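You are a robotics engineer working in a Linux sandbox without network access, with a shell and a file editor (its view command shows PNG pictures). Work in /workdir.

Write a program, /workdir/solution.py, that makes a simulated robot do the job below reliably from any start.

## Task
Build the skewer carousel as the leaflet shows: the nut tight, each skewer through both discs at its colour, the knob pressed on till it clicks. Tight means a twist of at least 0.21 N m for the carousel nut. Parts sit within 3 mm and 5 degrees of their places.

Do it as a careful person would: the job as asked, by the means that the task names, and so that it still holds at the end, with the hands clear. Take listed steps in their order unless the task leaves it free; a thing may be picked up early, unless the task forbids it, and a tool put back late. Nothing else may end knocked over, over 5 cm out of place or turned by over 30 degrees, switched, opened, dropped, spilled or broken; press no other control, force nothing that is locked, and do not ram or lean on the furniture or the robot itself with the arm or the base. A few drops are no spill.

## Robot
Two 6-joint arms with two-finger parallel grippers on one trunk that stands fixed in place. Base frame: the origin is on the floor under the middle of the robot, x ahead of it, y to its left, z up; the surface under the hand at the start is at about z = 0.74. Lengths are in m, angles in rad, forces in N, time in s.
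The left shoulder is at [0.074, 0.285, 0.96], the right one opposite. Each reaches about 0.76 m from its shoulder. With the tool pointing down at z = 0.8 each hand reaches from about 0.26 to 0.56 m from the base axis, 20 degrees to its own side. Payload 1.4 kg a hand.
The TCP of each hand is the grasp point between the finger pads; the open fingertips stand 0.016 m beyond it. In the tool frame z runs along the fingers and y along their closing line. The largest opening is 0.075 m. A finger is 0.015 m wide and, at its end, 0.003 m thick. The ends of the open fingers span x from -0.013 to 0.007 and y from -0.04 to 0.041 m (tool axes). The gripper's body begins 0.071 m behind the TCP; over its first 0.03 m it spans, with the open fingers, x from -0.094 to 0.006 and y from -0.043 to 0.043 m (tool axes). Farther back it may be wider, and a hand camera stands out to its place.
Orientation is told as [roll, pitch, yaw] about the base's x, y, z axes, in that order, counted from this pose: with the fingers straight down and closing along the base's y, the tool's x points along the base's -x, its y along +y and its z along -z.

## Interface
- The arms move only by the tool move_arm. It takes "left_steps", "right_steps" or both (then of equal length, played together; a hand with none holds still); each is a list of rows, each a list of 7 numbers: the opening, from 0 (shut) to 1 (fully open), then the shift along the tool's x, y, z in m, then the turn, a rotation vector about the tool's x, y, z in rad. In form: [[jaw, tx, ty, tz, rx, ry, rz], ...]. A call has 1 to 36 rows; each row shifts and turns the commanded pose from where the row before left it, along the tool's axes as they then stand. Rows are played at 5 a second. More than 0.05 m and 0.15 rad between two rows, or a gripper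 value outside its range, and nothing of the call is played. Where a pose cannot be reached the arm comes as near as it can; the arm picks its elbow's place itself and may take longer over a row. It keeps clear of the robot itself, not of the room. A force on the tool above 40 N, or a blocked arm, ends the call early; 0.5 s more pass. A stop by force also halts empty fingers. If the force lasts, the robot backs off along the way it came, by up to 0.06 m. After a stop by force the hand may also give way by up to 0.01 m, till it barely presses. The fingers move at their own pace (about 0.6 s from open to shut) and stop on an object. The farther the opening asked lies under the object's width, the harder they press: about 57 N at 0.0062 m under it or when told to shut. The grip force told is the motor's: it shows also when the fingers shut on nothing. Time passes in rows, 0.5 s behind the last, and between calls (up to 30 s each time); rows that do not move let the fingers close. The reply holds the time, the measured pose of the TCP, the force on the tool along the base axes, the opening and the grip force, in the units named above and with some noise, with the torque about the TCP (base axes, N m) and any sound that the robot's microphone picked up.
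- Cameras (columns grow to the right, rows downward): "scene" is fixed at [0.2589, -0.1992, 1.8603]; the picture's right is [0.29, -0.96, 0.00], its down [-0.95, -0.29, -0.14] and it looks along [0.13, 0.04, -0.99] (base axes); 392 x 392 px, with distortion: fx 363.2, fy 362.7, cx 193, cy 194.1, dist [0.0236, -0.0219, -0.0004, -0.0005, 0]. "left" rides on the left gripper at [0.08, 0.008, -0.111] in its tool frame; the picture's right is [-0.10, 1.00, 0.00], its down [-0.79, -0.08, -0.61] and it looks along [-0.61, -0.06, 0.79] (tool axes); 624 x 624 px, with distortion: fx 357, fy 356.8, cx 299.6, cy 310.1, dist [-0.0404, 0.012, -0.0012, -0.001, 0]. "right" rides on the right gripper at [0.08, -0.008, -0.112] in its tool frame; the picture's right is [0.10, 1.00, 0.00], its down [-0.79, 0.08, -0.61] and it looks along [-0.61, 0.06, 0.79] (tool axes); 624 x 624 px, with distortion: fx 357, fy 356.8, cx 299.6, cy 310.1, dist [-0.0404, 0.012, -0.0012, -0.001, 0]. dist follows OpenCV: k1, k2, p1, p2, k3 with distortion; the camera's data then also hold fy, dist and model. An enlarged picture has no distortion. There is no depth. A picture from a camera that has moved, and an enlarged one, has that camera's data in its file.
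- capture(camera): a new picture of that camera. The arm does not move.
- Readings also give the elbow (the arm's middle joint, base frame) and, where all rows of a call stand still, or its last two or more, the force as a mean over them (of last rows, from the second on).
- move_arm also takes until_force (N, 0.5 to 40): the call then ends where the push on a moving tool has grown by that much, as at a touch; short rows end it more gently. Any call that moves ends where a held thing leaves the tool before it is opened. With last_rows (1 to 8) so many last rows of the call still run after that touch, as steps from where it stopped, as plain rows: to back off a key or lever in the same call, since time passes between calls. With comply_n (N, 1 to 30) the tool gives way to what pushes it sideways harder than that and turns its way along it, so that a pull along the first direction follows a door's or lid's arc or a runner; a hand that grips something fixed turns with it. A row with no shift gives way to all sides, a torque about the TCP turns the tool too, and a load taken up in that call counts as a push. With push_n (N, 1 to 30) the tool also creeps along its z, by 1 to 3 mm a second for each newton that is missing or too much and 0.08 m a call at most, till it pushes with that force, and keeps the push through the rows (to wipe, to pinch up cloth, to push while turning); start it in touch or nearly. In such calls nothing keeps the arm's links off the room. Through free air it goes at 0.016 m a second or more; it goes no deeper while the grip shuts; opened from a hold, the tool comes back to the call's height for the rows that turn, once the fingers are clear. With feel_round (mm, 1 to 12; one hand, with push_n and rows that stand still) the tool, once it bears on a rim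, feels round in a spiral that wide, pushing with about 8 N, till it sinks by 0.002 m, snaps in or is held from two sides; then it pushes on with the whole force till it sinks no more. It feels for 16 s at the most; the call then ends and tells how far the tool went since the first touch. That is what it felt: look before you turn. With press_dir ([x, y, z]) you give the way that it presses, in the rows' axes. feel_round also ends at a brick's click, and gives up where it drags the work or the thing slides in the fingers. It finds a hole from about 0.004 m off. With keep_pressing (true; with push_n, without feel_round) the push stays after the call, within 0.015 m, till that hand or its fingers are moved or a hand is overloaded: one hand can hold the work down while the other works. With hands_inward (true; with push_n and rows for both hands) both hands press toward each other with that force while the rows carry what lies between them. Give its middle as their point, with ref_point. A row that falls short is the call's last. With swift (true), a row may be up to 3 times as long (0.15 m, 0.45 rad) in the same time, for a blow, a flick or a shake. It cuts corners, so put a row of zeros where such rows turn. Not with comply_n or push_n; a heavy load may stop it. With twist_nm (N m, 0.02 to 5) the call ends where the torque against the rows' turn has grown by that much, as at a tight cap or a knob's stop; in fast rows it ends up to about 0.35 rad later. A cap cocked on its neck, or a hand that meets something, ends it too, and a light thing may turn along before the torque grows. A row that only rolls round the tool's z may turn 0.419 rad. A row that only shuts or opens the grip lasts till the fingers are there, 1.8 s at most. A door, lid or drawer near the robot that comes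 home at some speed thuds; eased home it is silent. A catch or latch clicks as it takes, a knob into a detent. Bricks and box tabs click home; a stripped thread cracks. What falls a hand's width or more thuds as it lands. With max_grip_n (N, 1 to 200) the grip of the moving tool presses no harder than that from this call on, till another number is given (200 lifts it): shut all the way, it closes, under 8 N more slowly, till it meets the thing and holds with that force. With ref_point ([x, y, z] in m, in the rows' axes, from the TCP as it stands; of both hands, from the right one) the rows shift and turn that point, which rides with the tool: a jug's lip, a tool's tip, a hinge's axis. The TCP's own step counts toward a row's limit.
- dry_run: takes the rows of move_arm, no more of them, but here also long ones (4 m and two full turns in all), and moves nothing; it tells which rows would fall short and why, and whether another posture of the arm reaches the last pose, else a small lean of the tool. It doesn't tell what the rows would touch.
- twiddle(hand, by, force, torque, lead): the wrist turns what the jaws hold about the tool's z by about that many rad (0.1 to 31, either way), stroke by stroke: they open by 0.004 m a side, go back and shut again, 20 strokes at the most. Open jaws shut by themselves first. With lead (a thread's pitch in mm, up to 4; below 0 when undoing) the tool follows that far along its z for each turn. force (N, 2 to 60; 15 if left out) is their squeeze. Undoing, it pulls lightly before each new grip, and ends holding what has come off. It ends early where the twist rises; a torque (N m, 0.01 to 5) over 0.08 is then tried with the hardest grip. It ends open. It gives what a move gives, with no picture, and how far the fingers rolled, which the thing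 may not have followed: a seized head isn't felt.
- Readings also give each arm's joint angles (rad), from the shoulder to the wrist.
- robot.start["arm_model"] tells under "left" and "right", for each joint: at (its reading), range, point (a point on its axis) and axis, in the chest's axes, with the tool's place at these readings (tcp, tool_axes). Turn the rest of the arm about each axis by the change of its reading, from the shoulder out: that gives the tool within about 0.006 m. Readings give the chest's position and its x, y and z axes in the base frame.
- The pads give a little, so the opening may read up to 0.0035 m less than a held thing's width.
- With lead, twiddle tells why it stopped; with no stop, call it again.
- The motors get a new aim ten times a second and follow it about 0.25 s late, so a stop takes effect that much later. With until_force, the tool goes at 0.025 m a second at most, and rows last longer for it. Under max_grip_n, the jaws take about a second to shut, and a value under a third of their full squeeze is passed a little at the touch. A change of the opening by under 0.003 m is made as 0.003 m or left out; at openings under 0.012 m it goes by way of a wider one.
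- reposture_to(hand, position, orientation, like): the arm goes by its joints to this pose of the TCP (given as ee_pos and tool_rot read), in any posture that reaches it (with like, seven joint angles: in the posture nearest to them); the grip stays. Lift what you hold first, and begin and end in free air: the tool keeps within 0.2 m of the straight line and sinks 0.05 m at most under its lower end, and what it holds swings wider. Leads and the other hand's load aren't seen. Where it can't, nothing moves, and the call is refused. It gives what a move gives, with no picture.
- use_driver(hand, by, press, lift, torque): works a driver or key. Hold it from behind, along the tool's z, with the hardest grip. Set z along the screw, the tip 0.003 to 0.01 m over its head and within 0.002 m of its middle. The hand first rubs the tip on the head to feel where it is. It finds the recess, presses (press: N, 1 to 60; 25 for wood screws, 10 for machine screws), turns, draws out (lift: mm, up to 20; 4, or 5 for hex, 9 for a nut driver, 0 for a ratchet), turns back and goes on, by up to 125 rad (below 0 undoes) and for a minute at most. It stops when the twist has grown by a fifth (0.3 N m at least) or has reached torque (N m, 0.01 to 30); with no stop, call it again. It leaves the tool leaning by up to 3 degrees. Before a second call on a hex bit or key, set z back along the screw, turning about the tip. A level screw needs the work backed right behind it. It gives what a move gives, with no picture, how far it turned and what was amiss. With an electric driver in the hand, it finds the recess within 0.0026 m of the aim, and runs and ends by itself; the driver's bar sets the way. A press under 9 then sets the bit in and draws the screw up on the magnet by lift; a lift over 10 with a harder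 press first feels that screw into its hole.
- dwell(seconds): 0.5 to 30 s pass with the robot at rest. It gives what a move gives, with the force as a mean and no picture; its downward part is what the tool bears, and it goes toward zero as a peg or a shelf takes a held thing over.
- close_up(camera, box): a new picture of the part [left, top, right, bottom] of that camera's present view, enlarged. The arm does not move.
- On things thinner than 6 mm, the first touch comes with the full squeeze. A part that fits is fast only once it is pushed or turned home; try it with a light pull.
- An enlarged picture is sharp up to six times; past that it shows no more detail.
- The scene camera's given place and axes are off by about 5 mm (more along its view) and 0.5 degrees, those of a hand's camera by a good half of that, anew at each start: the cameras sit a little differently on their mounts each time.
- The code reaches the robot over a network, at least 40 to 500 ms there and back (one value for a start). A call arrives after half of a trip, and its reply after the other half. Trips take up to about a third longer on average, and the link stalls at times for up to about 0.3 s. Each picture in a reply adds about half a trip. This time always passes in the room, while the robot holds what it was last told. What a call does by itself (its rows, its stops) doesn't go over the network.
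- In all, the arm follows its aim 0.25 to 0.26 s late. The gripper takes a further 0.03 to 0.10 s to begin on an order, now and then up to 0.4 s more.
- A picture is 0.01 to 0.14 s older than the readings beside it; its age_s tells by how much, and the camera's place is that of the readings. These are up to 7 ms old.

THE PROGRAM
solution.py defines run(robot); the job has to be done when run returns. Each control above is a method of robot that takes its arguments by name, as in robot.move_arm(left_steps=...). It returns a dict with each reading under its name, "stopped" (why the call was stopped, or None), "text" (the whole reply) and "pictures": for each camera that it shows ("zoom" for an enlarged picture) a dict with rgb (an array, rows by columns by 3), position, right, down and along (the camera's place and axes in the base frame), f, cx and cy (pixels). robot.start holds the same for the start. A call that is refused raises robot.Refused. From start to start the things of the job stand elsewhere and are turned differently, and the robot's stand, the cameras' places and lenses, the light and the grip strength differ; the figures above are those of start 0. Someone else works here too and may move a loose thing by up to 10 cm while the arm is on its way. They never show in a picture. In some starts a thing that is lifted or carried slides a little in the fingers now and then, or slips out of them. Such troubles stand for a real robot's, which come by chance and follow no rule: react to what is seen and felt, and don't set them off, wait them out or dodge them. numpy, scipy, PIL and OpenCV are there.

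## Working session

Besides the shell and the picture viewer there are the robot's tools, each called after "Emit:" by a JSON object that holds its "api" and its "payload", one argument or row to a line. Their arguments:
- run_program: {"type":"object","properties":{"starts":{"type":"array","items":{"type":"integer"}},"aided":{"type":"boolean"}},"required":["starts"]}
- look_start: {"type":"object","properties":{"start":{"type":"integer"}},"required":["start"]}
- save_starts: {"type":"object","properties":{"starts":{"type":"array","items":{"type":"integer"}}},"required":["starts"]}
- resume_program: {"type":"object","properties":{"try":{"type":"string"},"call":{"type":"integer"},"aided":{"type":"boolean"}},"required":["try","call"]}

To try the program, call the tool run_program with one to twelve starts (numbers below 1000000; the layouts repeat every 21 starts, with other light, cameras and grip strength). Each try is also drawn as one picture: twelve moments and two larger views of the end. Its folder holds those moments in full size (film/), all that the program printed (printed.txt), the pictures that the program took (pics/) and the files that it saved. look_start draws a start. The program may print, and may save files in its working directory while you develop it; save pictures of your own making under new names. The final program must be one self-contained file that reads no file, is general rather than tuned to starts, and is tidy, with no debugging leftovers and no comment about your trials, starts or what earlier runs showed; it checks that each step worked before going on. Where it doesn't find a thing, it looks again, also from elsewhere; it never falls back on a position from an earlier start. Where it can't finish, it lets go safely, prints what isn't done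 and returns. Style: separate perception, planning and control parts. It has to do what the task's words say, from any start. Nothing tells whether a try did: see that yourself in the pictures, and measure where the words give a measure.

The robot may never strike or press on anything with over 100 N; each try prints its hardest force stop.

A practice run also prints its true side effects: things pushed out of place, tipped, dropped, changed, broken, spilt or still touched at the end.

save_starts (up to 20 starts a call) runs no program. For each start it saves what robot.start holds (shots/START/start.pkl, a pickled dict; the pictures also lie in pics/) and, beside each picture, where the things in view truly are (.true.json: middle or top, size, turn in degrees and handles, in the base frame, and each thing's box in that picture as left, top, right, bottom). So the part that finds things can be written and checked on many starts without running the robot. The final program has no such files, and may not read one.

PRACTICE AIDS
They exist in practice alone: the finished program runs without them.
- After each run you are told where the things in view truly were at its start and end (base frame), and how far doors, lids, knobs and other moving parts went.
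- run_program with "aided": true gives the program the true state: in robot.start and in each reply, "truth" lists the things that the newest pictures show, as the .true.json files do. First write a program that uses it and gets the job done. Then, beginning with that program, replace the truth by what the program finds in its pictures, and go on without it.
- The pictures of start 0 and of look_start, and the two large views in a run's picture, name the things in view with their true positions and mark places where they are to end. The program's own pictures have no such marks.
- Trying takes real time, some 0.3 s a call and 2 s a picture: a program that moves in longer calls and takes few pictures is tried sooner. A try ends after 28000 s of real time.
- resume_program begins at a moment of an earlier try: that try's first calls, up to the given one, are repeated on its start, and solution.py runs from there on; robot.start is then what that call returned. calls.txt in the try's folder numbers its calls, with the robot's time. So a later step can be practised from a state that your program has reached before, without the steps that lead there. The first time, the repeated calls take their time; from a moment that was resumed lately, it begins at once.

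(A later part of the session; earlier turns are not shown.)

```bash
cd /workdir && cat src/h_plan.py
```

```text
# ======================================================================================
# Planning: room for the hand, viewpoints, grasps and routes
# ======================================================================================

HOVER = 60 * MM
RETREAT = shift(z=-45 * MM)


def jaw_room(part):
    """The opening with which the fingers pass a part."""
    return 2 * part.band[0] + 14 * MM


def grasps(part, by_stem=False):
    """Tool poses, in the part's frame, that have its axis across the pads; and what each shallow one costs."""
    _, bottom, top = part.stem if by_stem else part.band
    poses, costs = [], []
    for lean in np.arange(-60 if part.flat else -175, 61 if part.flat else 181, 5) * DEG:
        sine, cosine = math.sin(lean), math.cos(lean)
        drop = 5 * MM * abs(cosine) + max(4.5 * MM * sine, -9 * MM * sine)
        for rise in (0, 2.5 * MM, 5 * MM):
            depth = min(top - bottom - 2.2 * MM - drop, 12 * MM) - rise
            if depth > 0.5 * MM:
                T = tool_pose((top - depth if cosine > -0.01 else bottom + depth) * UP, 0, lean) @ pose(p=-PAD)
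                poses += [pose(rot_z(yaw * DEG)) @ T for yaw in range(0, 360, 10)]
                costs += [rise / (3 * MM)] * 36
    return np.array(poses), np.array(costs)


def raised(poses, lifts):
    """Each pose at each of these heights above itself, along a new axis."""
    return np.array([shift(z=lift) for lift in lifts]) @ np.asarray(poses)[..., None, :, :]


def backed(poses, lifts):
    """The same, but square to the closing line, so that the open fingers stay beside what is between them."""
    closing = np.asarray(poses)[..., :3, 1]
    run = raised(poses, np.zeros(len(lifts)))
    run[..., :3, 3] += unit(UP - closing * closing[..., 2:])[..., None, :] * np.array(lifts)[:, None]
    return run


def hand_points(poses, opening):
    """Points that fill the hand at these poses, and the room that each of them needs."""
    centres, radii = hand_balls(opening)
    need = radii + np.interp(-centres[:, 2], [-0.01, 0.02, 0.07], [1 * MM, 3 * MM, 6 * MM])
    return centres @ np.swapaxes(poses[..., :3, :3], -1, -2) + poses[..., None, :3, 3], need


def cheapest(bounds, exact, batch=40):
    """Index and cost of the cheapest choice, or None; exact(indices) is asked only where the bounds leave hope."""
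    order = np.argsort(bounds)[:np.isfinite(bounds).sum()]
    choice, least = None, np.inf
    for first in range(0, len(order), batch):
        indices = order[first:first + batch]
        if bounds[indices[0]] > least - 0.5:
            break
        costs = exact(indices)
        if costs.min() < least:
            choice, least = indices[costs.argmin()], costs.min()
    return choice, least


class Gate:
    """A height at which a part has to find a hole or the stud, and the step in which to feel for the way."""

    OFFSETS = np.array([(0, 0), (0, 0), (1, 0), (-1, 0), (0, 1), (0, -1), (1, 1), (-1, 1), (-1, -1), (1, -1),
                        (2, 0), (-2, 0)])

    def __init__(self, height, step):
        self.height, self.step = height, step

    def correction(self, hold, offset):
        """The error of the hold that one of the offsets stands for. A long part swings about the pads."""
        closing, pad = hold[1, :3], apply(inverse(hold), PAD)
        aside = self.step * offset @ [np.cross(closing, UP), closing]
        return pose(p=aside) if norm(pad) < 0.07 else pose(turn_onto(-pad, aside - pad), pad) @ pose(p=-pad)


class Destination:
    """Where a part is to go: down the z axis of a place on the foot.

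    home: how low it goes there. deep: how low the hand has to bring it at the least. lean: how the fingers
    had best lean there. seen: the place as the carrying hand last saw it; None until the part is brought
    over it, and again once it has been looked for there.
    """

    def __init__(self, part, foot, place=np.eye(4)):
        self.part, self.foot, self.place, self.seen = part, foot, place, None
        if part in SKEWERS:
            self.gates = [Gate(UPPER_HOLES, 2 * MM), Gate(LOWER_HOLES, 3 * MM)]
            self.deep, self.lean = part.seat + 6 * MM, 30 * DEG
        elif part.square:
            self.gates = [Gate(STUD_TOP, 2.5 * MM)]
            self.deep = max(part.seat, 0.141 - part.shape.height)
            self.lean = (50 if part.seat < LOWER_HOLES else 38) * DEG
        else:
            self.gates = [Gate(STUD_TOP, 1.2 * MM)]
            self.deep, self.lean = max(part.seat, THREAD_TOP), 25 * DEG
        self.entry, self.home = self.gates[0].height, THREAD_TOP if part is NUT else part.seat
        self.hover = self.entry + 22 * MM
        self.detail = apply(place, ring(0.02, self.entry, 4)) if part in SKEWERS else FOOT.detail

    def tool(self, hold, height, yaw=0.0):
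        """The tool pose that has the held part at this height over the place."""
        return self.seen @ upright(height * UP, yaw) @ inverse(hold)

    def height(self, T):
        """How high over the place a part at this pose is."""
        return difference(self.seen, T)[2]

    def runs(self, tools):
        """The tool poses that put the part in, for each grasp and each turn of the part."""
        goals = self.foot.T @ self.place @ self.part.turns
        run = raised(goals @ tools[:, None], (self.deep, self.entry + 4 * MM, self.hover))
        return np.concatenate([run, run[..., :1, :, :] @ RETREAT], -3)

    def costs(self, runs):
        """How badly the fingers lean in each run; infinite where the camera would not see a skewer's point."""
        tool = runs[..., 0, :, :]
        off = np.abs(np.arctan2(-tool[..., 2, 0], -tool[..., 2, 2]) - self.lean)
        return np.where((off > 32 * DEG) & (self.part in SKEWERS), np.inf, off / (12 * DEG))


def skewer_place(hole, lower_yaw):
    """The line through one of the eight upper holes and its mate in a lower disc that is turned a little."""
    upper = rot_z(hole * QUARTER / 2) @ [HOLE_CIRCLE, 0, UPPER_HOLES]
    lower = rot_z(hole * QUARTER / 2 + lower_yaw) @ [HOLE_CIRCLE, 0, LOWER_HOLES]
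    return pose(turn_onto(UP, upper - lower), upper) @ shift(z=-UPPER_HOLES)


def handy_spot(world, foot, bases):
    """Where to slide the foot so that both arms can work on it; None if it is as well where it stands."""
    here = foot.T[:3, 3]
    steps = np.array([(x, y, 0) for x in np.arange(-0.26, 0.08, 0.01) for y in np.arange(-0.16, 0.16, 0.01)])
    corners = np.vstack([apply(T, body.corners) for body, T in world.fixtures] + [here - [0.05, 0, 0]])
    steps = steps[here[0] + steps[:, 0] >= max(0.35, corners[:, 0].min() + 0.05)]

    def cost(spots):
        far = norm(spots[..., None, :2] - bases[:, :2], axis=-1)
        return np.maximum(far - 0.45, 0).sum(-1) + 0.1 * norm(spots - here, axis=-1)

    def passable(indices):
        ways = np.linspace(0, 1, 9)[:, None] * steps[indices, None]
        room = world.distance(here + ways[:, :, None] + ring(FOOT.shape.radius, 4 * MM, 36), skip=foot).min(-1)
        costs = 100 * cost(here + steps[indices]) + 50 * np.maximum(0.02 - room[:, 1:], 0).mean(1)
        return np.where(room.min(1) >= np.minimum(room[:, 0] - MM, 8 * MM), costs, np.inf)

    choice, least = cheapest(100 * cost(here + steps), passable)
    return upright(here + steps[choice], yaw_of(foot.T)) if least < 100 * (cost(here) - 0.025) else None


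def free_spots(world, part):
    """Upright poses, on a board or on the table between them, at which the part has room."""
    radius, found = part.shape.radius, []
    near = min([apply(T, body.corners)[:, 0].min() for body, T in world.fixtures], default=0.3) + radius
    grid = np.array([(x, y, 0) for x in np.arange(near, 0.56, 0.025) for y in np.arange(-0.45, 0.5, 0.025)])
    footprint = np.vstack([ring(r, BOARD - 4 * MM, 16) for r in (0.5 * radius, radius + 0.01)])
    below = world.distance(grid[:, None] + footprint)
    for level, even in ((BOARD, below.max(1) < 0), (TABLE, below.min(1) > 0)):
        spots = grid[even] + level * UP
        found += [upright(spot) for spot in spots[world.distance(spots + 0.01 * UP, fixtures=False) > radius + 0.015]]
    return found


class Planner:
    """Plans for one arm among the things of the map. misses: tool poses at which a grasp has failed."""

    TRAVEL_ROOM = 12 * MM

    def __init__(self, world, side):
        self.world, self.calibration = world, world.calibrations[side]
        self.linkage = self.calibration.linkage
        self.outward = np.sign(self.linkage.base[1])
        self.solids, self.misses = [], []
        self.least_margin, self.least_room, self.stand_front = 0.07, 0.0, 0.173

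    def beside(self, solids):
        """This planner, minding these solids too."""
        other = copy.copy(self)
        other.solids = solids
        return other

    def lenient(self):
        """This planner without its reserves, for a plan that is already under way."""
        other = copy.copy(self)
        other.least_margin, other.least_room, other.stand_front = 0.01, -1.5 * MM, 0.16
        return other

    def from_robot(self, X):
        """Distance of points from the robot's stand, its mast and the bases of both arms."""
        stand = corner_distance(X[..., 0] - self.stand_front, X[..., 2] - 0.865)
        base = np.hypot(X[..., 0] - self.linkage.base[0], np.abs(X[..., 1]) - abs(self.linkage.base[1]))
        return np.min([stand, norm(X[..., :2], axis=-1) - 0.1, corner_distance(base - 0.065, X[..., 2] - 1.0)], 0)

    def room(self, q, opening, load=None):
        """For each set of joint angles, the room that hand, forearm and load have beyond what they need."""
        T, joints, _ = self.linkage.frames(q)
        X, need = hand_points(T, opening)
        if load is not None:
            X = np.concatenate([X, load @ np.swapaxes(T[:, :3, :3], 1, 2) + T[:, None, :3, 3]], 1)
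            need = np.r_[need, np.zeros(len(load))]
        room = (self.from_robot(X) - need).min(1)
        arm = np.array([[0, 0, 1], [0, 1, 0], [0.2, 0.8, 0], [0.4, 0.6, 0], [0.7, 0.3, 0]]) @ joints[:, 2:5]
        X, need = np.concatenate([X, arm], 1), np.r_[need, np.full(5, 0.05)]
        room = np.minimum(room, (X[..., 2] - self.world.floor - need).min(1))
        for body, P in self.world.bodies() + self.solids:
            near = (gap(T, P) < 0.42) & (room > -0.02)
            if near.any():
                room[near] = np.minimum(room[near], (body.distance(apply(inverse(P), X[near])) - need).min(1))
        return room - self.least_room

    def strain(self, runs):
        """Cost of how near each run of poses takes the joints to their ends; infinite beyond them."""
        q = self.linkage.joints(runs)
        margin = self.linkage.margin(q).min(-1)
        cost = np.maximum(0, 1 - margin / 0.35) ** 2 * 2 + 0.25 * (q[..., 0, 4:] ** 2).sum(-1)
        return np.where(margin > self.least_margin, cost, np.inf)

    def crowding(self, runs, opening):
        """Cost of how near each run of poses takes the hand to things; infinite where it would touch."""
        cost = np.zeros(len(runs))
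        for q in np.swapaxes(self.linkage.joints(runs), 0, 1):
            live = np.isfinite(cost)
            if live.any():
                room = self.room(q[live], opening)
                cost[live] += np.where(room > 0, np.maximum(0, 1 - room / (5 * MM)), np.inf) / runs.shape[1]
        return 2 * cost

    def costs(self, runs, opening):
        cost = self.strain(runs)
        live = np.isfinite(cost)
        cost[live] += self.crowding(runs[live], opening)
        return cost

    def best(self, cost, runs, opening):
        """Index of the cheapest run, and its cost; None where there is none."""
        cost = cost + self.strain(runs)
        return cheapest(cost, lambda k: cost[k] + self.crowding(runs[k], opening))

    def rest(self):
        return self.linkage.tool([self.outward * 1.35, -0.15, 1.75, 1.45, 0, 0])

    def outlooks(self, attempt):
        """Poses from which the camera sees the arm's half of the work area; others at each attempt."""
        aside = (0, -0.25, 0.2)[attempt % 3]
        return [tool_pose(self.linkage.base * [1, 1, 0] + rot_z(self.outward * (swing + aside)) @ [far, 0, high],
                          self.outward * (0.6 * swing - aside), lean * DEG)
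                for swing, far, high, lean in ((0.3, 0.25, 1.03, 5), (0.2, 0.34, 1.08, 25),
                                               (-0.5, 0.36, 1.08, 25), (-0.6, 0.3, 1.03, 5))]

    def viewpoint(self, target, bearing, opening, distance=0.21):
        """A pose from which the camera sees a point, turned by about bearing from the arm's own direction."""
        grid = np.array(list(itertools.product(bearing + np.arange(-2, 3) * 15 * DEG, np.arange(5, 40, 10) * DEG,
                                               np.array([14, 22]) * DEG, distance + np.arange(8) * 0.03)))
        poses, costs = [], []
        for yaw, lean, aside, far in grid:
            T = tool_pose((0, 0, 0), heading(target - self.linkage.base) + yaw, lean)
            T[:3, 3] = target - apply(T @ self.calibration.lens, far * np.array([0, -math.sin(aside), math.cos(aside)]))
            poses.append(T)
            costs.append(abs(yaw - bearing) / (12 * DEG) + abs(lean - 20 * DEG) / (25 * DEG) + far / 0.05)
        poses = np.array(poses)
        eyes = (poses @ self.calibration.lens)[:, :3, 3]
        sights = target + (eyes - target)[:, None] * np.linspace(0.3, 1, 25)[:, None]
        blocked = self.world.distance(sights).min(1) < 8 * MM
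        choice, cost = self.best(np.array(costs) + 4 * blocked, raised(poses, (0, -self.TRAVEL_ROOM)), opening)
        return (None if choice is None else poses[choice]), cost

    def placings(self, destination, tools, exact=True):
        """Costs of putting a part in its place, for each grasp and each turn of the part."""
        runs = destination.runs(tools)
        return destination.costs(runs) + (self.costs(runs, jaw_room(destination.part)) if exact else self.strain(runs))

    def onward(self, destination, tools, exact):
        """For each grasp, the least cost of going on to the destination, if there is one."""
        return 0.0 if destination is None else self.placings(destination, tools, exact).min(1)

    def pick(self, thing, destination=None):
        """The best grasp by which a thing can be taken and then put in its place, and its cost.
        A thing that the map has a little inside of what it rests on is taken to be higher."""
        points = apply(thing.T, thing.part.points)
        sunk = -min((points[:, 2] - TABLE).min(), self.world.distance(points, skip=thing).min())
        tools, cost = grasps(thing.part)
        racked = thing.part in SKEWERS and tilt_of(thing.T) < 0.2
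        runs = backed(shift(z=0 if racked else np.clip(sunk, 0, 8 * MM)) @ thing.T @ tools, (0, 0.012, 0.025, HOVER))
        cost = cost + self.strain(runs) + 8 * runs[:, 0, 2, 1] ** 2
        for T in self.misses:
            cost += 2 * (gap(runs[:, 0], T) < 0.03) * (np.abs(runs[:, 0, :3, 1] @ T[:3, 1]) > math.cos(25 * DEG))
        tools, runs, cost = (array[np.isfinite(cost)] for array in (tools, runs, cost))

        def total(indices):
            costs = cost[indices] + self.crowding(runs[indices], jaw_room(thing.part))
            live = np.isfinite(costs)
            costs[live] += self.onward(destination, tools[indices[live]], True)
            return costs

        choice, least = cheapest(cost + self.onward(destination, tools, False), total, 16)
        return (None if choice is None else tools[choice]), least

    def release_height(self, destination, hold):
        """How low the held part can be brought."""
        heights = np.r_[np.arange(destination.deep, destination.part.seat, -2 * MM), destination.part.seat]
        poses = raised(destination.tool(hold, 0), heights)
        free = np.isfinite(self.costs(np.stack([poses, poses @ RETREAT], 1), jaw_room(destination.part)))
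        return heights[max(0, np.argmin(np.r_[free, False]) - 1)]

    def setting_down(self, part, hold, origin):
        """A tool pose that has the held part back where it came from, or else upright on a free spot."""
        spots = np.array([origin] + free_spots(self.world, part))
        turns = np.array([pose(rot_z(yaw * DEG)) for yaw in range(0, 360, 15)])
        tools = (spots[:, None] @ turns).reshape(-1, 4, 4) @ inverse(hold)
        cost = 5 + 20 * np.maximum(part.shape.radius + 0.06 - self.world.distance(spots[:, :3, 3], fixtures=False), 0)
        cost = np.repeat(np.r_[0, cost[1:]], len(turns))
        choice, _ = self.best(cost, backed(tools, (0, 0.02, HOVER)), jaw_room(part))
        return None if choice is None else tools[choice]

    def hauling(self, foot, goal, opening):
        """A grasp on the foot's shaft by which it can be slid to the goal, and its cost."""
        grid = list(itertools.product(np.arange(0.09, 0.175, 0.01), range(4), np.arange(25, 61, 5) * DEG))
        tools = np.array([tool_pose(z * UP, k * QUARTER, lean) @ pose(p=-PAD * [1, 0, 0.3]) for z, k, lean in grid])
        runs = np.stack([tools, tools @ RETREAT], 1)
        cost = np.array(grid)[:, 0] / 0.02 + self.costs(goal @ runs, opening)
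        choice, cost = self.best(cost, foot.T @ runs, opening)
        return (None if choice is None else tools[choice]), cost

    def sweep(self, nut):
        """The grasp from which a nut at this pose can be turned far clockwise; how far, and the cost."""
        tools, shallow = grasps(NUT)
        tools = tools[shallow == 0]
        runs = np.concatenate([raised(nut @ tools, (0, THREAD_TOP - NUT.seat)), (nut @ tools @ RETREAT)[:, None]], 1)
        lean = np.arctan2(-tools[:, 2, 0], -tools[:, 2, 2])
        cost = (self.costs(runs, jaw_room(NUT)) + np.abs(lean - 20 * DEG) / (15 * DEG)).reshape(-1, 36)
        steps = np.arange(17)
        means = np.cumsum([np.roll(cost, k, 1).ravel() for k in steps], 0) / (steps[:, None] + 1)
        totals = (means + 100 / np.maximum(steps[:, None], 1))[4:]
        count, choice = np.unravel_index(totals.argmin(), totals.shape)
        return tools[choice], (count + 4) * 10 * DEG, totals.min()

    def pressing(self, top):
        """A tool pose, given from that of a thing's top, in which the shut fingertips bear on it; and its cost."""
        grid = np.array(list(itertools.product(np.arange(0, 360, 15), (0, 10, 20, 30)))) * DEG
        tools = np.array([tool_pose((0, 0, 0), yaw, lean) @ pose(p=-FINGERTIPS) for yaw, lean in grid])
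        choice, cost = self.best(grid[:, 1] / (20 * DEG), raised(top @ tools, (7 * MM, 30 * MM)), 0.0)
        return (None if choice is None else tools[choice]), cost

    def meeting(self, giver, part, hold, destination):
        """How to take a part over from the other arm, given its planner: that arm's pose and this one's grasp.
        Without a destination the part is taken by its stem."""
        opening, back = jaw_room(part), np.array([shift(z=-d) for d in (0, 0.02, HOVER)])
        tools, cost = grasps(part, by_stem=destination is None)
        solids = [block for width in [opening] + part.widths for block in hand_blocks(width)] + WRIST_AND_CAMERA
        for batch in np.array_split(np.arange(len(tools)), 20):
            X, need = hand_points(hold @ tools[batch], opening)
            room = np.min([(solid.distance(X) - need).min(1) for solid in solids], 0)
            cost[batch] += np.where(room > 0, 2 * np.maximum(0, 1 - room / (8 * MM)), np.inf)
        if destination is None:
            cost += 10 * tools[:, 2, 2] ** 2
        live = np.flatnonzero(np.isfinite(cost))
        order = live[np.argsort(cost[live] + self.onward(destination, tools[live], False))[:120]]
        tools, cost = tools[order], cost[order] + self.onward(destination, tools[order], True)
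        offers = np.array([tool_pose(p, -giver.outward * yaw * DEG, lean * DEG) @ pose(rot_z(roll * DEG))
                           for p in itertools.product((0.3, 0.38), (-0.05, 0.05), (1.02, 1.09))
                           for yaw in range(0, 101, 20) for lean in range(30, 121, 15) for roll in range(-90, 91, 30)])
        effort = giver.strain(offers[:, None] @ back)
        offers, effort = offers[np.isfinite(effort)], effort[np.isfinite(effort)]
        runs = ((offers @ hold)[:, None] @ tools).reshape(-1, 1, 4, 4) @ back
        bounds = (effort[:, None] + cost).ravel() + self.strain(runs)

        def total(k):
            offer = offers[k[0] // len(tools)]
            arm = arm_solids(giver.linkage, giver.linkage.joints(offer), opening)
            return (bounds[k] + self.beside(arm).crowding(runs[k], opening)
                    + giver.crowding((offer @ back)[None], opening))

        choice, _ = cheapest(np.where(bounds < bounds.min(initial=np.inf) + 4, bounds, np.inf), total, 1)
        return (None, None) if choice is None else (offers[choice // len(tools)], tools[choice % len(tools)])

    def leg(self, a, b, step=0.012):
        """Joint angles from a to b, so dense that no point of the hand moves by much more than step."""
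        reach = np.array([0.55, 0.55, 0.4, 0.25, 0.2, 0.12])
        return np.linspace(a, b, 2 + int(norm((b - a) * reach) / step))

    def waypoints(self, start, goal):
        """Poses above and behind both ends of a route, and near the arm's base."""
        found, base = [], self.linkage.base * [1, 1, 0]
        for T in self.linkage.tool(np.array([start, goal])):
            out = unit((T[:3, 3] - base) * [1, 1, 0])
            found += [pose(p=up * UP - back * out) @ T for up, back in ((0.04, 0), (0.1, 0), (0.03, 0.07), (0.1, 0.1))]
            found.append(T @ shift(z=-0.06))
            lean = np.clip(tilt_of(T @ pose(FINGERS_DOWN)), 20 * DEG, 50 * DEG)
            found += [tool_pose(base + far * out + high * UP, heading(out), lean)
                      for far, high in ((0.27, 0.93), (0.3, 1.02), (0.42, 1.0), (0.33, 1.1))]
        q = self.linkage.joints(np.array(found))
        return q[self.linkage.margin(q) > self.least_margin]

    def route(self, start, goal, opening, load=None):
        """Joint angles to pass on a free way from start to goal, with as much room as can be had; or None."""
        nodes = np.vstack([start, goal, self.waypoints(start, goal)])
        ways = (self.shortest_way(nodes, opening, load, share * self.TRAVEL_ROOM) for share in (1, 0.55, 0.2))
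        return next((way for way in ways if way is not None), None)

    def shortest_way(self, nodes, opening, load, wish):
        """The nodes to pass from the first to the second; the room on the way grows from the ends to the wish."""
        room = np.minimum(self.room(nodes, opening, load) - 1 * MM, wish)
        lengths = 0.3 * norm(nodes[:, None] - nodes, axis=2) + 0.05
        cramped = np.r_[False, False, room[2:] < room[:2].max()]
        lengths[cramped], lengths[:, cramped] = 0, 0
        free = set()
        while True:
            before = dijkstra(lengths, indices=1, return_predecessors=True)[1]
            if before[0] < 0:
                return None
            way = [0]
            while way[-1] != 1:
                way.append(before[way[-1]])
            for a, b in zip(way, way[1:]):
                if (a, b) not in free:
                    leg = self.leg(nodes[a], nodes[b])
                    rise = np.arange(len(leg)) * wish / 8
                    need = np.minimum(wish, np.minimum(room[a] + rise, room[b] + rise[::-1]))
                    if (self.room(leg, opening, load) < need).any():
                        lengths[a, b] = lengths[b, a] = 0
                        break
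                    free.add((a, b))
            else:
                return nodes[way]
```

```bash
cd /workdir && cat src/g_eyes.py && cat src/e_map.py && cat dev/dbg.py
```

```text
# ======================================================================================
# Perception: looking at things with the hands' cameras
# ======================================================================================

class Eyes:
    """Takes pictures and keeps the map up to date from them."""

    CLEAR, SEEN, CONFIRMED = 0.55, 0.42, 0.35

    def __init__(self, robot, world):
        self.robot, self.world = robot, world

    def picture(self, hand, points=None, slack=0.0):
        """An enlarged picture of these points (base frame), or of the camera's whole view."""
        view = hand.calibration.view
        low, high = np.zeros(2), view.size
        if points is not None:
            X = apply(inverse(hand.camera), points)
            pixels = view.project(np.vstack([X + aside for aside in ring(slack, 0, 4)]))
            low, high = np.clip([pixels.min(0), pixels.max(0)], 0, view.size)
            width = np.clip((high - low).max() + 16, view.size[0] / 6, view.size.min())
            low = np.clip((low + high - width) / 2, 0, view.size - width)
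            high = low + width
        reply = self.robot.close_up(camera=hand.side, box=[int(v) for v in (*low, *high)])
        picture = Picture(reply['pictures']['zoom'], hand.calibration.gain)
        picture.truth = reply.get('truth', [])  # DEBUG
        picture.side, picture.sense, picture.opening = hand.side, hand.sense, hand.reading('finger_gap')
        picture.q = hand.linkage.joints(picture.camera @ inverse(hand.calibration.mount))
        picture.load = [] if hand.load is None else [(hand.load.shape, hand.hold)]
        picture.partner = hand.partner.solids()
        return picture

    def glance(self, hand):
        """A picture of the camera's whole view, with the hand and its load masked."""
        picture = self.picture(hand)
        covers = [block.corners for block in hand_blocks(picture.opening)]
        covers += [] if hand.load is None else [apply(hand.hold, hand.load.points)]
        for corners in covers:
            pixels = picture.project(apply(inverse(hand.calibration.lens), corners)).clip(-3000, 3000)
            cv2.fillConvexPoly(picture.clear, cv2.convexHull(np.int32(pixels)), 0)
        picture.clear = cv2.erode(picture.clear, np.ones((17, 17)), borderType=cv2.BORDER_CONSTANT, borderValue=0)
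        return picture

    def camera(self, picture):
        return self.world.calibrations[picture.side].camera(picture.q, picture.sense)[0]

    def screens(self, picture, shape, T, skip=None):
        """What may stand between the camera and a shape at pose T (camera frame)."""
        tool, back = inverse(self.world.calibrations[picture.side].lens), inverse(self.camera(picture))
        found = [(block, tool) for block in hand_blocks(picture.opening)]
        found += [(load, tool @ hold) for load, hold in picture.load if load is not shape]
        sight = apply(T, UP * shape.height / 2)
        for body, P in self.world.bodies(skip) + picture.partner:
            if isinstance(body, Block):
                found += [(body, back @ P)] * bool(apply(P, body.corners)[:, 2].max() > BOARD + 0.01)
                continue
            middle = apply(back @ P, body.middle)
            nearest = sight * np.clip(middle @ sight / (sight @ sight), 0, 1)
            if norm(middle - nearest) < sum(math.hypot(s.radius, s.height / 2) for s in (shape, body.shape)):
                found.append((body.shape, back @ P))
        return found

    def fits(self, pictures, shape, poses, slack, information, skip=None, tries=3):
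        """Fits of a shape near these poses (base frame), best first.
        With much slack, or where a wide shape fits poorly, it is also tried nearer, farther and tilted."""
        guesses = inverse(self.camera(pictures[0])) @ np.array(poses)
        screens = self.screens(pictures[0], shape, guesses[0], skip)
        fits = search_shape(pictures, shape, guesses, slack, information, screens, tries)
        if slack > 30 * MM or (shape.radius > 0.05 and fits[0].score < self.CLEAR):
            guesses = [pose(p=farther * T[:3, 3]) @ T @ pose(turn(tilt)) for T in guesses
                       for farther in (0, -0.05, 0.05, -0.1, 0.1) for tilt in (0 * UP, *ring(5 * DEG, 0, 4))]
            fits += search_shape(pictures, shape, guesses, slack, information, screens, tries + 6)
        return sorted(fits, key=lambda fit: -fit.merit)

    def share(self, picture, material, X):
        """How much of these points (camera frame) has the material's hue."""
        sample = self.world.calibrations[picture.side].view.tones(1.0).reshape(-1, 3)[::7]
        return materials(picture.tones_at(X), sample)[material].mean()

    def check_fingers(self, hand):
        """Finds where the camera sits from the hand's own fingers."""
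        shape = finger_shape(hand.reading('finger_gap'))
        picture = self.picture(hand, apply(hand.pose, np.vstack(shape.lines)))
        fit = search_shape([picture], shape, [inverse(hand.calibration.lens)], 8 * MM, spread(4 * MM, 0.4 * DEG))[0]
        if fit.score > self.SEEN:
            self.world.learn_seat(hand.side, fit)
            self.world.solve()

    def note(self, thing, picture, fit):
        thing.sightings.append(Sighting(picture, fit, thing.shape))
        self.world.solve()

    def pictures_of(self, hand, part, T, slack, detail):
        pictures = [self.picture(hand, apply(T, part.points), slack)]
        return pictures + ([self.picture(hand, apply(T, detail), slack / 2)] if len(detail) else [])

    def look(self, hand, thing, slack=6 * MM, detail=()):
        """Looks at a thing, and closer at the points of detail; tells whether it is where the map has it.
        The farther off it seems, the clearer it has to be."""
        part = thing.part
        pictures = self.pictures_of(hand, part, thing.T, slack, detail)
        fit = self.fits(pictures, thing.shape, [thing.T], slack, spread(10 * MM, 3 * DEG, 5 * DEG), thing, 2)[0]
        miss = norm(apply(self.camera(pictures[0]) @ fit.T, part.middle) - apply(thing.T, part.middle))
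        debug(self, pictures, thing.shape, fit, 'look ' + part.name, difference(thing.T, self.camera(pictures[0]) @ fit.T))  # DEBUG
        there = fit.score > np.interp(miss, [6 * MM, 15 * MM], [self.CONFIRMED, self.CLEAR])
        if part in SKEWERS:
            head = apply(fit.T, part.flesh)
            there &= part is max(SKEWERS, key=lambda kind: self.share(pictures[0], kind.material, head))
        if there:
            self.note(thing, pictures[0], fit)
        return there

    def look_at_load(self, hand):
        """Finds how the held part sits in the fingers; tells whether it was seen."""
        part, lens = hand.load, hand.calibration.lens

        def swivels(T, degrees):
            return [inverse(lens) @ pose(rot_y(a * DEG), PAD) @ pose(p=-PAD) @ lens @ T for a in degrees]

        guess = inverse(lens) @ hand.hold
        pictures = self.pictures_of(hand, part, hand.pose @ hand.hold, 5 * MM, part.detail)
        screens = self.screens(pictures[0], part.shape, guess)
        at_pads = carry(inverse(hand.hold) @ pose(p=PAD))
        firm = at_pads.T @ np.diag(np.array([1.2 * MM, 0.6 * MM, 1.2 * MM, DEG, 2 * DEG, DEG]) ** -2) @ at_pads
        fit = fit_shape(pictures, part.shape, guess, firm, screens, (20, 12, 6, 3))
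        slid = search_shape(pictures, part.shape, swivels(guess, (0, 4, -4, 9, -9, 16, -16, 25, -25)), 10 * MM,
                            firm / 5, screens, 4)[0]
        fit = slid if slid.score > fit.score + 0.06 else fit
        if part.point is not None:
            starts = swivels(fit.T, np.arange(-7, 7.1, 0.5))
            scores = [fit_shape(pictures[1:], part.point, T, spread(0.6 * MM, 0.3 * DEG), screens, (8, 4)).score
                      for T in starts]
            if max(scores) > 0.3:
                fit = fit_shape(pictures, part.shape, starts[np.argmax(scores)], firm, screens, (6, 3))
            print('   tip %.2f at %.1f' % (max(scores), np.argmax(scores) / 2 - 7))  # DEBUG
        debug(self, pictures, part.shape, fit, ('slid ' if fit is slid else 'load ') + part.name, difference(hand.hold, lens @ fit.T))  # DEBUG
        if fit.score > self.CONFIRMED:
            hand.hold = lens @ fit.T
        return fit.score > self.CONFIRMED

    def look_at_rider(self, hand, foot, part, place, rise):
        """The pose on the foot of a part that should be at a place or up to rise above it; None if unseen."""
        T, shape = self.world.as_seen(foot) @ place, part.shown
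        points = part.points[part.points[:, 2] > shape.height - 0.065]
        picture = self.picture(hand, np.vstack([apply(P, points) for P in (T, shift(z=rise) @ T)]), 3 * MM)
        T = inverse(self.camera(picture)) @ T
        screens = [s for s in self.screens(picture, shape, T @ shift(z=rise / 2)) if s[0] is not part.shape]
        information = spread([0.7 * MM, 0.7 * MM, 3 * MM], DEG, 3 * DEG)
        fit = max((fit_shape([picture], shape, T @ shift(z=z), information, screens, (16, 10, 6, 3))
                   for z in np.arange(0, rise + MM, 2.5 * MM)), key=lambda f: f.merit)
        debug(self, [picture], shape, fit, 'rider ' + part.name, difference(T, fit.T))  # DEBUG
        return place @ inverse(T) @ fit.T if fit.score > self.CONFIRMED else None

    def recognise(self, picture, thing, poses, slack):
        """Fits of a thing's round edges near any of these poses, best first and no two alike."""
        tilt = 4 * DEG if len(poses) == 1 else 12 * DEG
        found = []
        for fit in self.fits([picture], thing.shape.plain(), poses, slack, spread(10 * MM, tilt), thing,
                             min(24, 1 + len(poses))):
            if all(gap(fit.T, other.T) > 4 * MM or fit.T[:3, 2] @ other.T[:3, 2] < 0.99 for other in found):
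                found.append(fit)
        return found

    def turned(self, thing, views):
        """Fits of the thing's whole shape, given (picture, fit of its round edges) for some views."""
        shape, marks = thing.shape, thing.shape.marks()
        views = [(picture, fit.T, self.screens(picture, shape, fit.T, thing)) for picture, fit in views]

        def match(yaw):
            return sum(fit_shape([picture], marks, T @ pose(rot_z(yaw)), spread(0.3 * MM, 0.3 * DEG, 1.5 * DEG),
                                 screens, (5,)).score for picture, T, screens in views)

        def redness(yaw):
            rings = ring(HOLE_CIRCLE + 7 * MM, 4.4 * MM + (BLACK_DISC.seat if thing.part is FOOT else 0), 4)
            return sum(self.share(picture, 'red', apply(T @ pose(rot_z(yaw)), rings)) for picture, T, _ in views)

        yaw = max(np.arange(-45, 45, 3) * DEG, key=match) if thing.part.square else 0.0
        if any(part is BLACK_DISC for part, _ in thing.bodies()):
            yaw = max((yaw, wrap(yaw + QUARTER / 2, QUARTER)), key=redness)
        return [fit_shape([picture], shape, T @ pose(rot_z(yaw)), spread(10 * MM, 3 * DEG), screens, (6, 4, 3))
                for picture, T, screens in views]

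    def believable(self, thing, views):
        """Whether the fits show a thing of the right hue that rests on something and is not yet in the map."""
        part = thing.part
        poses = [self.camera(picture) @ fit.T for picture, fit in views]
        lowest = np.mean([apply(T, part.points)[:, 2].min() for T in poses])
        hue = 1.0 if part.material in ('black', 'steel') else np.mean(
            [self.share(picture, part.material, apply(fit.T, part.flesh)) for picture, fit in views])
        print('   believe low %.0f hue %.2f apart %.1f %.1f' % ((lowest - TABLE) / MM, hue, gap(*poses) / MM, math.acos(min(1, poses[0][:3, 2] @ poses[1][:3, 2])) / DEG))  # DEBUG
        return (min(fit.score for _, fit in views) > self.SEEN and hue > 0.25 and -0.015 < lowest - TABLE < 0.035
                and self.world.distance(apply(poses[0], part.core), fixtures=False) > 2 * MM)


# ======================================================================================
# Perception: the map of things, and the errors of the arms, estimated together
# ======================================================================================

def read_pose(reply, side):
    return pose(Rotation.from_euler('xyz', reply[side + '_tool_rot']).as_matrix() @ FINGERS_DOWN,
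                reply[side + '_ee_pos'])


class Calibration:
    """What the readings of one arm miss: offset, sag and play of each joint, and the camera's seat.
    gain: what the pictures of a dim camera are multiplied by."""

    SIGMAS = np.repeat([1.5 * DEG, 0.04, 0.12 * DEG, 3 * MM, 0.5 * DEG], [6, 6, 6, 3, 3])
    HAND_MIDDLE = (-0.04, 0, -0.1)
    BRIGHT = 140

    def __init__(self, start, side):
        self.linkage = Linkage(start, side)
        self.gain = max(1.0, self.BRIGHT / (np.percentile(start['pictures'][side]['rgb'][..., 1], 90) + 1))
        self.view = Picture(start['pictures'][side], self.gain)
        self.mount = inverse(read_pose(start, side)) @ self.view.camera
        self.errors = np.zeros(24)

    @property
    def lens(self):
        """The camera's pose in the tool frame."""
        return self.mount @ twist(self.errors[18:])

    def terms(self, q, sense):
        T, points, axes = self.linkage.frames(q)
        lever = (axes * np.cross(apply(T, self.HAND_MIDDLE) - points, -UP)).sum(1)
        return np.hstack([np.eye(6), np.diag(lever), np.diag(sense)])

    def correction(self, q, sense):
        """What to add to the joints' readings; sense tells which way each joint last moved."""
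        return self.terms(q, sense) @ self.errors[:18]

    def camera(self, q, sense):
        """The camera's pose, and how each error moves it (in its own axes)."""
        terms = self.terms(q, sense)
        T, points, axes = self.linkage.frames(q + terms @ self.errors[:18])
        C = T @ self.lens
        rates = np.c_[np.cross(axes, C[:3, 3] - points) @ C[:3, :3], axes @ C[:3, :3]].T
        return C, np.c_[rates @ terms, np.eye(6)]


class Thing:
    """A part at a pose. level: the height it is known to stand upright on. riders: parts set on it."""

    def __init__(self, part, T=np.eye(4), level=None):
        self.part, self.shape, self.T, self.level = part, part.shown, T, level
        self.sightings, self.riders = [], []
        self.memory = T, spread(0.1, 1.0)

    def bodies(self):
        return [(self.part, self.T)] + [(part, self.T @ T) for part, T in self.riders]

    def set_riders(self, riders):
        """Once the square bar is covered, the black disc's holes show how the whole is turned."""
        self.riders, self.shape = riders, copy.copy(self.part.shown)
        self.shape.covers = [(part.shape, T) for part, T in riders if part in SKEWERS]
        for part, T in riders:
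            if part not in SKEWERS:
                self.shape = self.shape.topped(part.shape, T[2, 3], part is BLACK_DISC is not riders[-1][0])

    def priors(self):
        if self.level is None:
            return [self.memory]
        standing = upright([*self.T[:2, 3], self.level], yaw_of(self.T))
        return [self.memory, (standing, spread([1e3, 1e3, 0.3 * MM], 0.15 * DEG, 1e3))]


class Sighting:
    """A thing's fitted pose in a picture of a hand's camera."""

    def __init__(self, picture, fit, shape):
        self.side, self.q, self.sense, self.T = picture.side, picture.q, picture.sense, fit.T
        ray = np.r_[inverse(fit.T)[:3, 3], 0, 0, 0]
        size = max(shape.radius, shape.height / 2)
        self.covariance = fit.covariance + np.outer(ray, ray) * (0.08 * MM / size) ** 2
        self.covariance[5, 5] += (1.5 * DEG) ** 2 * (bool(shape.bar) and not any(x for x, _, _, _ in shape.circles))


class Map:
    """Least squares over the errors of both arms (24 each) and the pose of each thing.

    fixtures: the boards and the rack, as (solid, pose). floor: the height under which something may be
    that has not been found yet. traces: where each part that has left the map was last.
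    """

    COLUMNS = {'left': slice(0, 24), 'right': slice(24, 48)}
    JOINT_NOISE = 0.08 * DEG

    def __init__(self, start):
        self.calibrations = {side: Calibration(start, side) for side in self.COLUMNS}
        self.things, self.fixtures, self.floor, self.traces = [], [], TABLE, {}
        self.known = np.diag(np.tile(Calibration.SIGMAS, 2) ** -2.0)
        self.known_pull = np.zeros(48)

    @property
    def errors(self):
        return np.concatenate([c.errors for c in self.calibrations.values()])

    def bodies(self, skip=None, fixtures=True):
        loose = [body for thing in self.things if thing is not skip for body in thing.bodies()]
        return self.fixtures + loose if fixtures else loose

    def distance(self, points, fixtures=True, skip=None):
        """Distance of points from the nearest thing or fixture."""
        distances = [body.distance(apply(inverse(T), points)) for body, T in self.bodies(skip, fixtures)]
        return np.min(distances + [np.ones(np.shape(points)[:-1])], 0)

    def compare(self, thing, sighting):
        """Miss of the sighting, its rates of change, and the share of it that the arm's model can't tell."""
        camera, rates = self.calibrations[sighting.side].camera(sighting.q, sighting.sense)
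        expected = inverse(camera) @ thing.T
        rates = carry(expected) @ rates
        J = np.c_[np.zeros((6, 48)), np.eye(6)]
        J[:, self.COLUMNS[sighting.side]] = -rates
        noise = rates[:, :6] @ rates[:, :6].T * self.JOINT_NOISE ** 2
        return difference(sighting.T, expected), J, noise + np.linalg.inv(spread(0.3 * MM, 0.1 * DEG))

    def equations(self, thing):
        """The thing's normal equations for the arms' errors alone, and how its pose follows from them."""
        H, g = np.zeros((54, 54)), np.zeros(54)
        for anchor, information in thing.priors():
            H[48:, 48:] += information
            g[48:] += information @ difference(anchor, thing.T)
        for sighting in thing.sightings:
            miss, J, noise = self.compare(thing, sighting)
            W = np.linalg.inv(noise + sighting.covariance)
            W /= 1 + miss @ W @ miss / 30
            H += J.T @ W @ J
            g += J.T @ W @ miss
        follow = np.linalg.solve(H[48:, 48:], np.c_[H[48:, :48], g[48:]])
        reduced = np.c_[H[:48, :48], g[:48]] - H[:48, 48:] @ follow
        return reduced[:, :48], reduced[:, 48], follow

    def solve(self, rounds=3):
        things = [t for t in self.things if t.sightings]
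        for _ in range(rounds):
            blocks = [self.equations(t) for t in things]
            H = self.known + sum(b[0] for b in blocks)
            step = -np.linalg.solve(H, self.known @ self.errors - self.known_pull + sum(b[1] for b in blocks))
            for side, columns in self.COLUMNS.items():
                self.calibrations[side].errors += step[columns]
            for thing, (_, _, follow) in zip(things, blocks):
                thing.T = thing.T @ twist(-follow @ np.r_[step, 1])

    def learn_seat(self, side, fit):
        """Takes in where the camera saw its own fingers."""
        lens = self.calibrations[side].lens
        J = np.zeros((6, 48))
        J[:, self.COLUMNS[side]][:, 18:] = -carry(inverse(lens))
        W = np.linalg.inv(fit.covariance + np.linalg.inv(spread(0.4 * MM, 1.0 * DEG)))
        self.known += J.T @ W @ J
        self.known_pull += J.T @ W @ (J @ self.errors - difference(fit.T, inverse(lens)))

    def loosen(self, thing, T=None, shift_sigma=0.1, turn_sigma=1.0):
        """The thing may have moved: its sightings stay only as what they tell about the arms."""
        H, g, _ = self.equations(thing)
        self.known += H
        self.known_pull += H @ self.errors - g
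        thing.T = thing.T if T is None else T
        thing.sightings, thing.memory = [], (thing.T, spread(shift_sigma, turn_sigma))

    def remove(self, thing):
        self.loosen(thing)
        self.things.remove(thing)
        self.traces[thing.part] = thing.T[:3, 3]

    def as_seen(self, thing):
        """The thing's pose with the arm's momentary error put on it, for a move from where it was last seen."""
        sighting = thing.sightings[-1]
        miss, _, noise = self.compare(thing, sighting)
        return thing.T @ twist(-noise @ np.linalg.solve(noise + sighting.covariance, miss))
import sys,pickle,os,time,traceback,builtins; sys.path.insert(0,'/workdir/dev')
from viz import *
np.set_printoptions(precision=1,suppress=True,linewidth=200)
_n=[0]; _seen={}; _t0=time.time(); _log=[None]; STOP_AT=None; MAX_FAILS=12; _fails=[0]
def print(*a):
    if __name__=='__main__' and not os.path.exists('solution.py') or os.getcwd()=='/workdir': return builtins.print(*a)
    if _log[0] is None: _log[0]=open('log.txt','w')
    builtins.print(*a,file=_log[0],flush=True)
def truths(L,name): return [t for t in L if name.split()[-1] in t['name'] and name.split()[0] in t['name']]
def debug(eyes,pictures,shape,fit,label,change=None):
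    picture=pictures[0]; _n[0]+=1; W=eyes.camera(picture)@fit.T; mid=apply(W,[0,0,shape.height/2]); s=''
    T=truths(picture.truth,label.split(' ',1)[1])
    if T:
        t=min(T,key=lambda t:norm(mid-t['centre'])); s='err %s yaw %.1f true tilt %d'%((mid-t['centre'])*1000,wrap(yaw_of(W)/DEG-t['yaw'],90),t['tilt'])
    else: s='at %s'%(mid*1000)
    if change is not None: s+=' change %s %s'%(change[:3]*1000,change[3:]/DEG)
    print('  [%d c%d %s] %s %.2f tilt %.1f %s'%(_n[0],getattr(eyes.robot,'n',0),picture.side[0],label,fit.score,tilt_of(W)/DEG,s))
    ims=[]
    for picture in pictures:
        im=bright(picture.rgb); scr=[(b,inverse(eyes.world.calibrations[picture.side].lens)) for b in hand_blocks(picture.opening)]
        draw(im,Outline(picture,shape,fit.T,scr,pitch=11).pixels); ims.append(im)
    im=ims[0]
    if len(ims)>1: im[:260,-260:]=cv2.resize(ims[1],(260,260),interpolation=cv2.INTER_AREA)
    cv2.putText(im,'%d %s %.2f'%(_n[0],label,fit.score),(5,615),0,.9,(0,255,255),2)
    os.makedirs('dbg',exist_ok=True); cv2.imwrite('dbg/%03d.jpg'%_n[0],im)
    if not label.startswith(('first','found')): pickle.dump((label,shape.__dict__|{'covers':[]},fit.T,[{k:v for k,v in slim(p,eyes).items() if k not in('clear',)}|{'rgb':cv2.imencode('.jpg',p.rgb,[1,96])[1]} for p in pictures]),open('dbg/%03d.pkl'%_n[0],'wb'))
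def trace(hand,label,goal):
    p=apply(hand.pose,PAD)-apply(goal,PAD); r=hand.reply
    print('    c%d %s %s off %s rot %.1f F %s Mz %.2f gap %.1f%s'%(hand.robot.n,hand.side[0],label,p*1000,norm(difference(goal,hand.pose)[3:])/DEG,np.array(hand.reading('ft_force')),hand.reading('ft_torque')[2],hand.reading('finger_gap')*1000,' STOP' if r['stopped'] else ''))
def progress(job,name):
    print('DONE',job.done,name,'call',job.robot.n,'t=%.0f real %.0f'%(max(h.reply['clock'] for h in job.hands),time.time()-_t0))
    if job.done==1: pickle.dump(([slim(p,job.eyes) for p in job.scout.glances],list(_seen.values())),open('glances.pkl','wb'))
    job.scout.glances=[]; job.scout.views=None
    checkpoint(job.robot,job.done,job)
    if job.done==STOP_AT: raise Stop
class Stop(Exception): pass
def failed(job):
    print('   at call',job.robot.n,' < '.join(f.name for f in traceback.extract_tb(sys.exc_info()[2])[::-1])); _fails[0]+=1
    g,v=job.scout.glances,job.scout.views; job.scout.glances=[]; job.scout.views=None
    checkpoint(job.robot,'fail%d'%_fails[0],job); job.scout.glances,job.scout.views=g,v
    if _fails[0]>=MAX_FAILS: raise Stop
def slim(p,eyes):
    d={k:v for k,v in p.__dict__.items() if k not in('_tones','partner','load')}; d['guess']=eyes.camera(p); d['lens']=eyes.world.calibrations[p.side].lens; return d
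def keep(kind,name,hint,pictures,eyes):
    if name in('knob','nut'): os.makedirs('keep',exist_ok=True); pickle.dump((name,hint,[slim(p,eyes) for p in pictures]),open('keep/%s_%03d.pkl'%(kind,_n[0]),'wb'))
class Counted:
    def __init__(s,robot,n=0): s._r=robot; s.n=n; s.start=robot.start; s.Refused=robot.Refused
    def __getattr__(s,name):
        f=getattr(s._r,name)
        def call(**kw):
            s.n+=1; r=f(**kw)
            for t in r.get('truth',[]): _seen[t['name'] if 'skewer' not in t['name'] or 'disc' in t['name'] else (t['name'],round(t['centre'][0],2))]=t
            if r.get('heard'): print('   HEARD',r['heard'],'at call',s.n,'t=%.0f'%r['clock'])
            L=[l for l in r.get('text','').split('\n') if l and not l.startswith(('left_','right_','left joints','right joints','chest','clock','truth','heard','stops so far')) and 'as was asked' not in l and 'torque grew' not in l]
            if L and name not in('close_up','capture'): print('   TEXT call',s.n,' | '.join(L)[:300])
            return r
        return call
def _named(): return {v.name:v for v in [*globals().values(),*SKEWERS] if isinstance(v,Part)}
def checkpoint(robot,name,state):
    class P(pickle.Pickler):
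        def persistent_id(s,o):
            if isinstance(o,Counted): return ('robot',)
            if isinstance(o,Part): return ('part',o.name)
            if isinstance(o,Overview): return ('none',)
            if isinstance(o,Shape):
                for p in _named().values():
                    if p.shape is o: return ('shape',p.name)
                    if p.shown is o: return ('shown',p.name)
            if isinstance(o,type) and globals().get(o.__name__) is o: return ('class',o.__name__)
        def reducer_override(s,o):
            if isinstance(o,Picture): o._tones={}
            return NotImplemented
    for h in state.hands: h.reply={k:v for k,v in h.reply.items() if k!='pictures'}
    P(open('cp_%s.pkl'%name,'wb')).dump((robot.n,state))
def restore(robot,run,name):
    robot=Counted(robot) if robot else None
    class U(pickle.Unpickler):
        def persistent_load(s,p): return robot if p[0]=='robot' else None if p[0]=='none' else _named()[p[1]] if p[0]=='part' else getattr(_named()[p[1]],p[0]) if p[0] in('shape','shown') else globals()[p[1]]
    n,state=U(open(rundir(run)+'/cp_%s.pkl'%name,'rb')).load()
    if robot: robot.n=n
    state.foot.set_riders(state.foot.riders)
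    state.handling.__dict__.setdefault('lost',None)
    for h in state.hands: h.planner.__dict__.setdefault('misses',[]); h.planner.__dict__.setdefault('stand_front',0.173); h.calibration.__dict__.setdefault('gain',1.0)
    return state
RESUME=None
def run(robot):
    job=restore(robot,*RESUME) if RESUME else Job(Counted(robot))
    try: job.run()
    except Stop: print('STOPPED')
    except Exception: print(traceback.format_exc())
    builtins.print('steps done',job.done,'fails',_fails[0],'calls',job.robot.n,'real %.0f cpu %.0f MB %.0f'%(time.time()-_t0,time.process_time(),__import__('resource').getrusage(0).ru_maxrss/1000))
```

```bash
cd /workdir && grep -n ^RESULT runs/064_*/log.txt; grep -n "\[10[0-6] " runs/064_start2107/log.txt
```

```text
runs/064_start2107/log.txt:209:RESULT 0 s1 0w calls 17 swing 0.2 e [-2.5 -0.2  0. ] -4.8
runs/064_start2107/log.txt:253:RESULT 0 s0 1w calls 49 swing 1.5 e [-2.5 -0.2  0. ] -4.8
runs/064_start2107/log.txt:294:RESULT 0 s2 FAIL calls 55 swing 0.4 e [-2.5 -0.2  0. ] -4.8
runs/064_start2107/log.txt:337:RESULT 1 s0 1w calls 46 swing 0.0 e [-2.4 -0.8  0. ] -3.4
runs/064_start2107/log.txt:356:RESULT 1 s2 1p calls 16 swing 0.0 e [-2.4 -0.8  0. ] -3.4
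runs/064_start2107/log.txt:373:RESULT 1 s1 0w calls 11 swing 0.0 e [-2.4 -0.8  0. ] -3.4
runs/064_start2107/log.txt:408:RESULT 2 s0 1w calls 38 swing 7.2 e [ 2.2 -1.2  0. ] -4.1
runs/064_start2107/log.txt:411:RESULT 2 s0 1w after: the arm fell short
runs/064_start2107/log.txt:416:RESULT 2 s1 T:the foot is not where it was calls 4 swing 0.0 e [ 2.2 -1.2  0. ] -4.1
runs/064_start2107/log.txt:436:RESULT 2 s2 T:the foot is not where it was calls 15 swing 0.0 e [ 2.2 -1.2  0. ] -4.1
runs/064_start2107/log.txt:441:RESULT 3 s0 T:the foot is not where it was calls 3 swing 0.0 e [2.3 1.1 0. ] 4.2
runs/064_start2107/log.txt:446:RESULT 3 s2 T:the foot is not where it was calls 3 swing 0.0 e [2.3 1.1 0. ] 4.2
runs/064_start2107/log.txt:451:RESULT 3 s1 T:the foot is not where it was calls 3 swing 0.0 e [2.3 1.1 0. ] 4.2
runs/064_start2107/log.txt:456:RESULT 4 s1 T:the foot is not where it was calls 3 swing 0.0 e [2.5 0.2 0. ] -4.9
runs/064_start2107/log.txt:461:RESULT 4 s2 T:the foot is not where it was calls 3 swing 0.0 e [2.5 0.2 0. ] -4.9
runs/064_start2107/log.txt:466:RESULT 4 s0 T:the foot is not where it was calls 3 swing 0.0 e [2.5 0.2 0. ] -4.9
runs/064_start2107/log.txt:471:RESULT 5 s0 T:the foot is not where it was calls 3 swing 0.0 e [1.5 2.  0. ] 3.4
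runs/064_start2107/log.txt:476:RESULT 5 s2 T:the foot is not where it was calls 3 swing 0.0 e [1.5 2.  0. ] 3.4
runs/064_start2107/log.txt:481:RESULT 5 s1 T:the foot is not where it was calls 3 swing 0.0 e [1.5 2.  0. ] 3.4
runs/064_start23/log.txt:229:RESULT 0 s1 0w calls 9 swing 1.7 e [2.3 1.1 0. ] -3.1
runs/064_start23/log.txt:272:RESULT 0 s2 FAIL calls 55 swing 4.6 e [2.3 1.1 0. ] -3.1
runs/064_start23/log.txt:323:RESULT 0 s0 1w calls 43 swing 3.8 e [2.3 1.1 0. ] -3.1
runs/064_start23/log.txt:328:RESULT 1 s0 T:the foot is not where it was calls 4 swing 0.0 e [ 2.3 -1.   0. ] -3.1
runs/064_start23/log.txt:344:RESULT 1 s1 T:the foot is not where it was calls 14 swing 0.0 e [ 2.3 -1.   0. ] -3.1
runs/064_start23/log.txt:349:RESULT 1 s2 T:the foot is not where it was calls 3 swing 0.0 e [ 2.3 -1.   0. ] -3.1
runs/064_start23/log.txt:354:RESULT 2 s2 T:the foot is not where it was calls 3 swing 0.0 e [-2.4 -0.5  0. ] -3.2
runs/064_start23/log.txt:359:RESULT 2 s0 T:the foot is not where it was calls 3 swing 0.0 e [-2.4 -0.5  0. ] -3.2
runs/064_start23/log.txt:364:RESULT 2 s1 T:the foot is not where it was calls 3 swing 0.0 e [-2.4 -0.5  0. ] -3.2
runs/064_start23/log.txt:369:RESULT 3 s2 T:the foot is not where it was calls 3 swing 0.0 e [ 2.4 -0.6  0. ] 4.1
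runs/064_start23/log.txt:374:RESULT 3 s0 T:the foot is not where it was calls 3 swing 0.0 e [ 2.4 -0.6  0. ] 4.1
runs/064_start23/log.txt:379:RESULT 3 s1 T:the foot is not where it was calls 3 swing 0.0 e [ 2.4 -0.6  0. ] 4.1
runs/064_start23/log.txt:384:RESULT 4 s2 T:the foot is not where it was calls 3 swing 0.0 e [-0.6 -2.4  0. ] 4.0
runs/064_start23/log.txt:389:RESULT 4 s0 T:the foot is not where it was calls 3 swing 0.0 e [-0.6 -2.4  0. ] 4.0
runs/064_start23/log.txt:394:RESULT 4 s1 T:the foot is not where it was calls 3 swing 0.0 e [-0.6 -2.4  0. ] 4.0
runs/064_start23/log.txt:399:RESULT 5 s2 T:the foot is not where it was calls 3 swing 0.0 e [-2.2  1.2  0. ] 4.5
runs/064_start23/log.txt:404:RESULT 5 s1 T:the foot is not where it was calls 3 swing 0.0 e [-2.2  1.2  0. ] 4.5
runs/064_start23/log.txt:409:RESULT 5 s0 T:the foot is not where it was calls 3 swing 0.0 e [-2.2  1.2  0. ] 4.5
376:  [100 c448 l] load drip pan 0.65 tilt 1.6 err [-7.9  2.7 -0.6] yaw -1.5 true tilt 2 change [-0.  -0.1  0. ] [-0. -0. -0.]
385:  [101 c456 l] load drip pan 0.67 tilt 0.9 err [-8.3  2.2  0.1] yaw -1.6 true tilt 1 change [ 0.1  0.2 -0. ] [0. 0. 0.]
406:  [102 c490 l] load drip pan 0.65 tilt 2.8 err [-9.2  2.4 -0.5] yaw -2.4 true tilt 3 change [-0.7  0.6  0.1] [ 1.9  1.9 -0. ]
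407:  [103 c493 l] slid drip pan 0.57 tilt 7.3 err [-6.   1.7  5.6] yaw -2.2 true tilt 8 change [ 1.4 -1.4 -0.2] [-6.9 -6.3  2.7]
409:  [104 c494 l] load drip pan 0.57 tilt 7.2 err [-5.9  1.6  5.8] yaw -2.2 true tilt 8 change [-0.1 -0.1  0. ] [-0. -0. -0.]
413:  [105 c503 l] look foot 0.10 tilt 7.3 err [ -6.2 162.5 -11.2] yaw -7.5 true tilt 0 change [ 12.5   2.  -10.3] [ 7.3 -1.4 -1.5]
414:  [106 c504 l] load drip pan 0.65 tilt 1.5 err [-9.   4.5 -0.9] yaw -3.4 true tilt 1 change [-0.2 -0.2  0.1] [-2.  -0.6  0. ]
```

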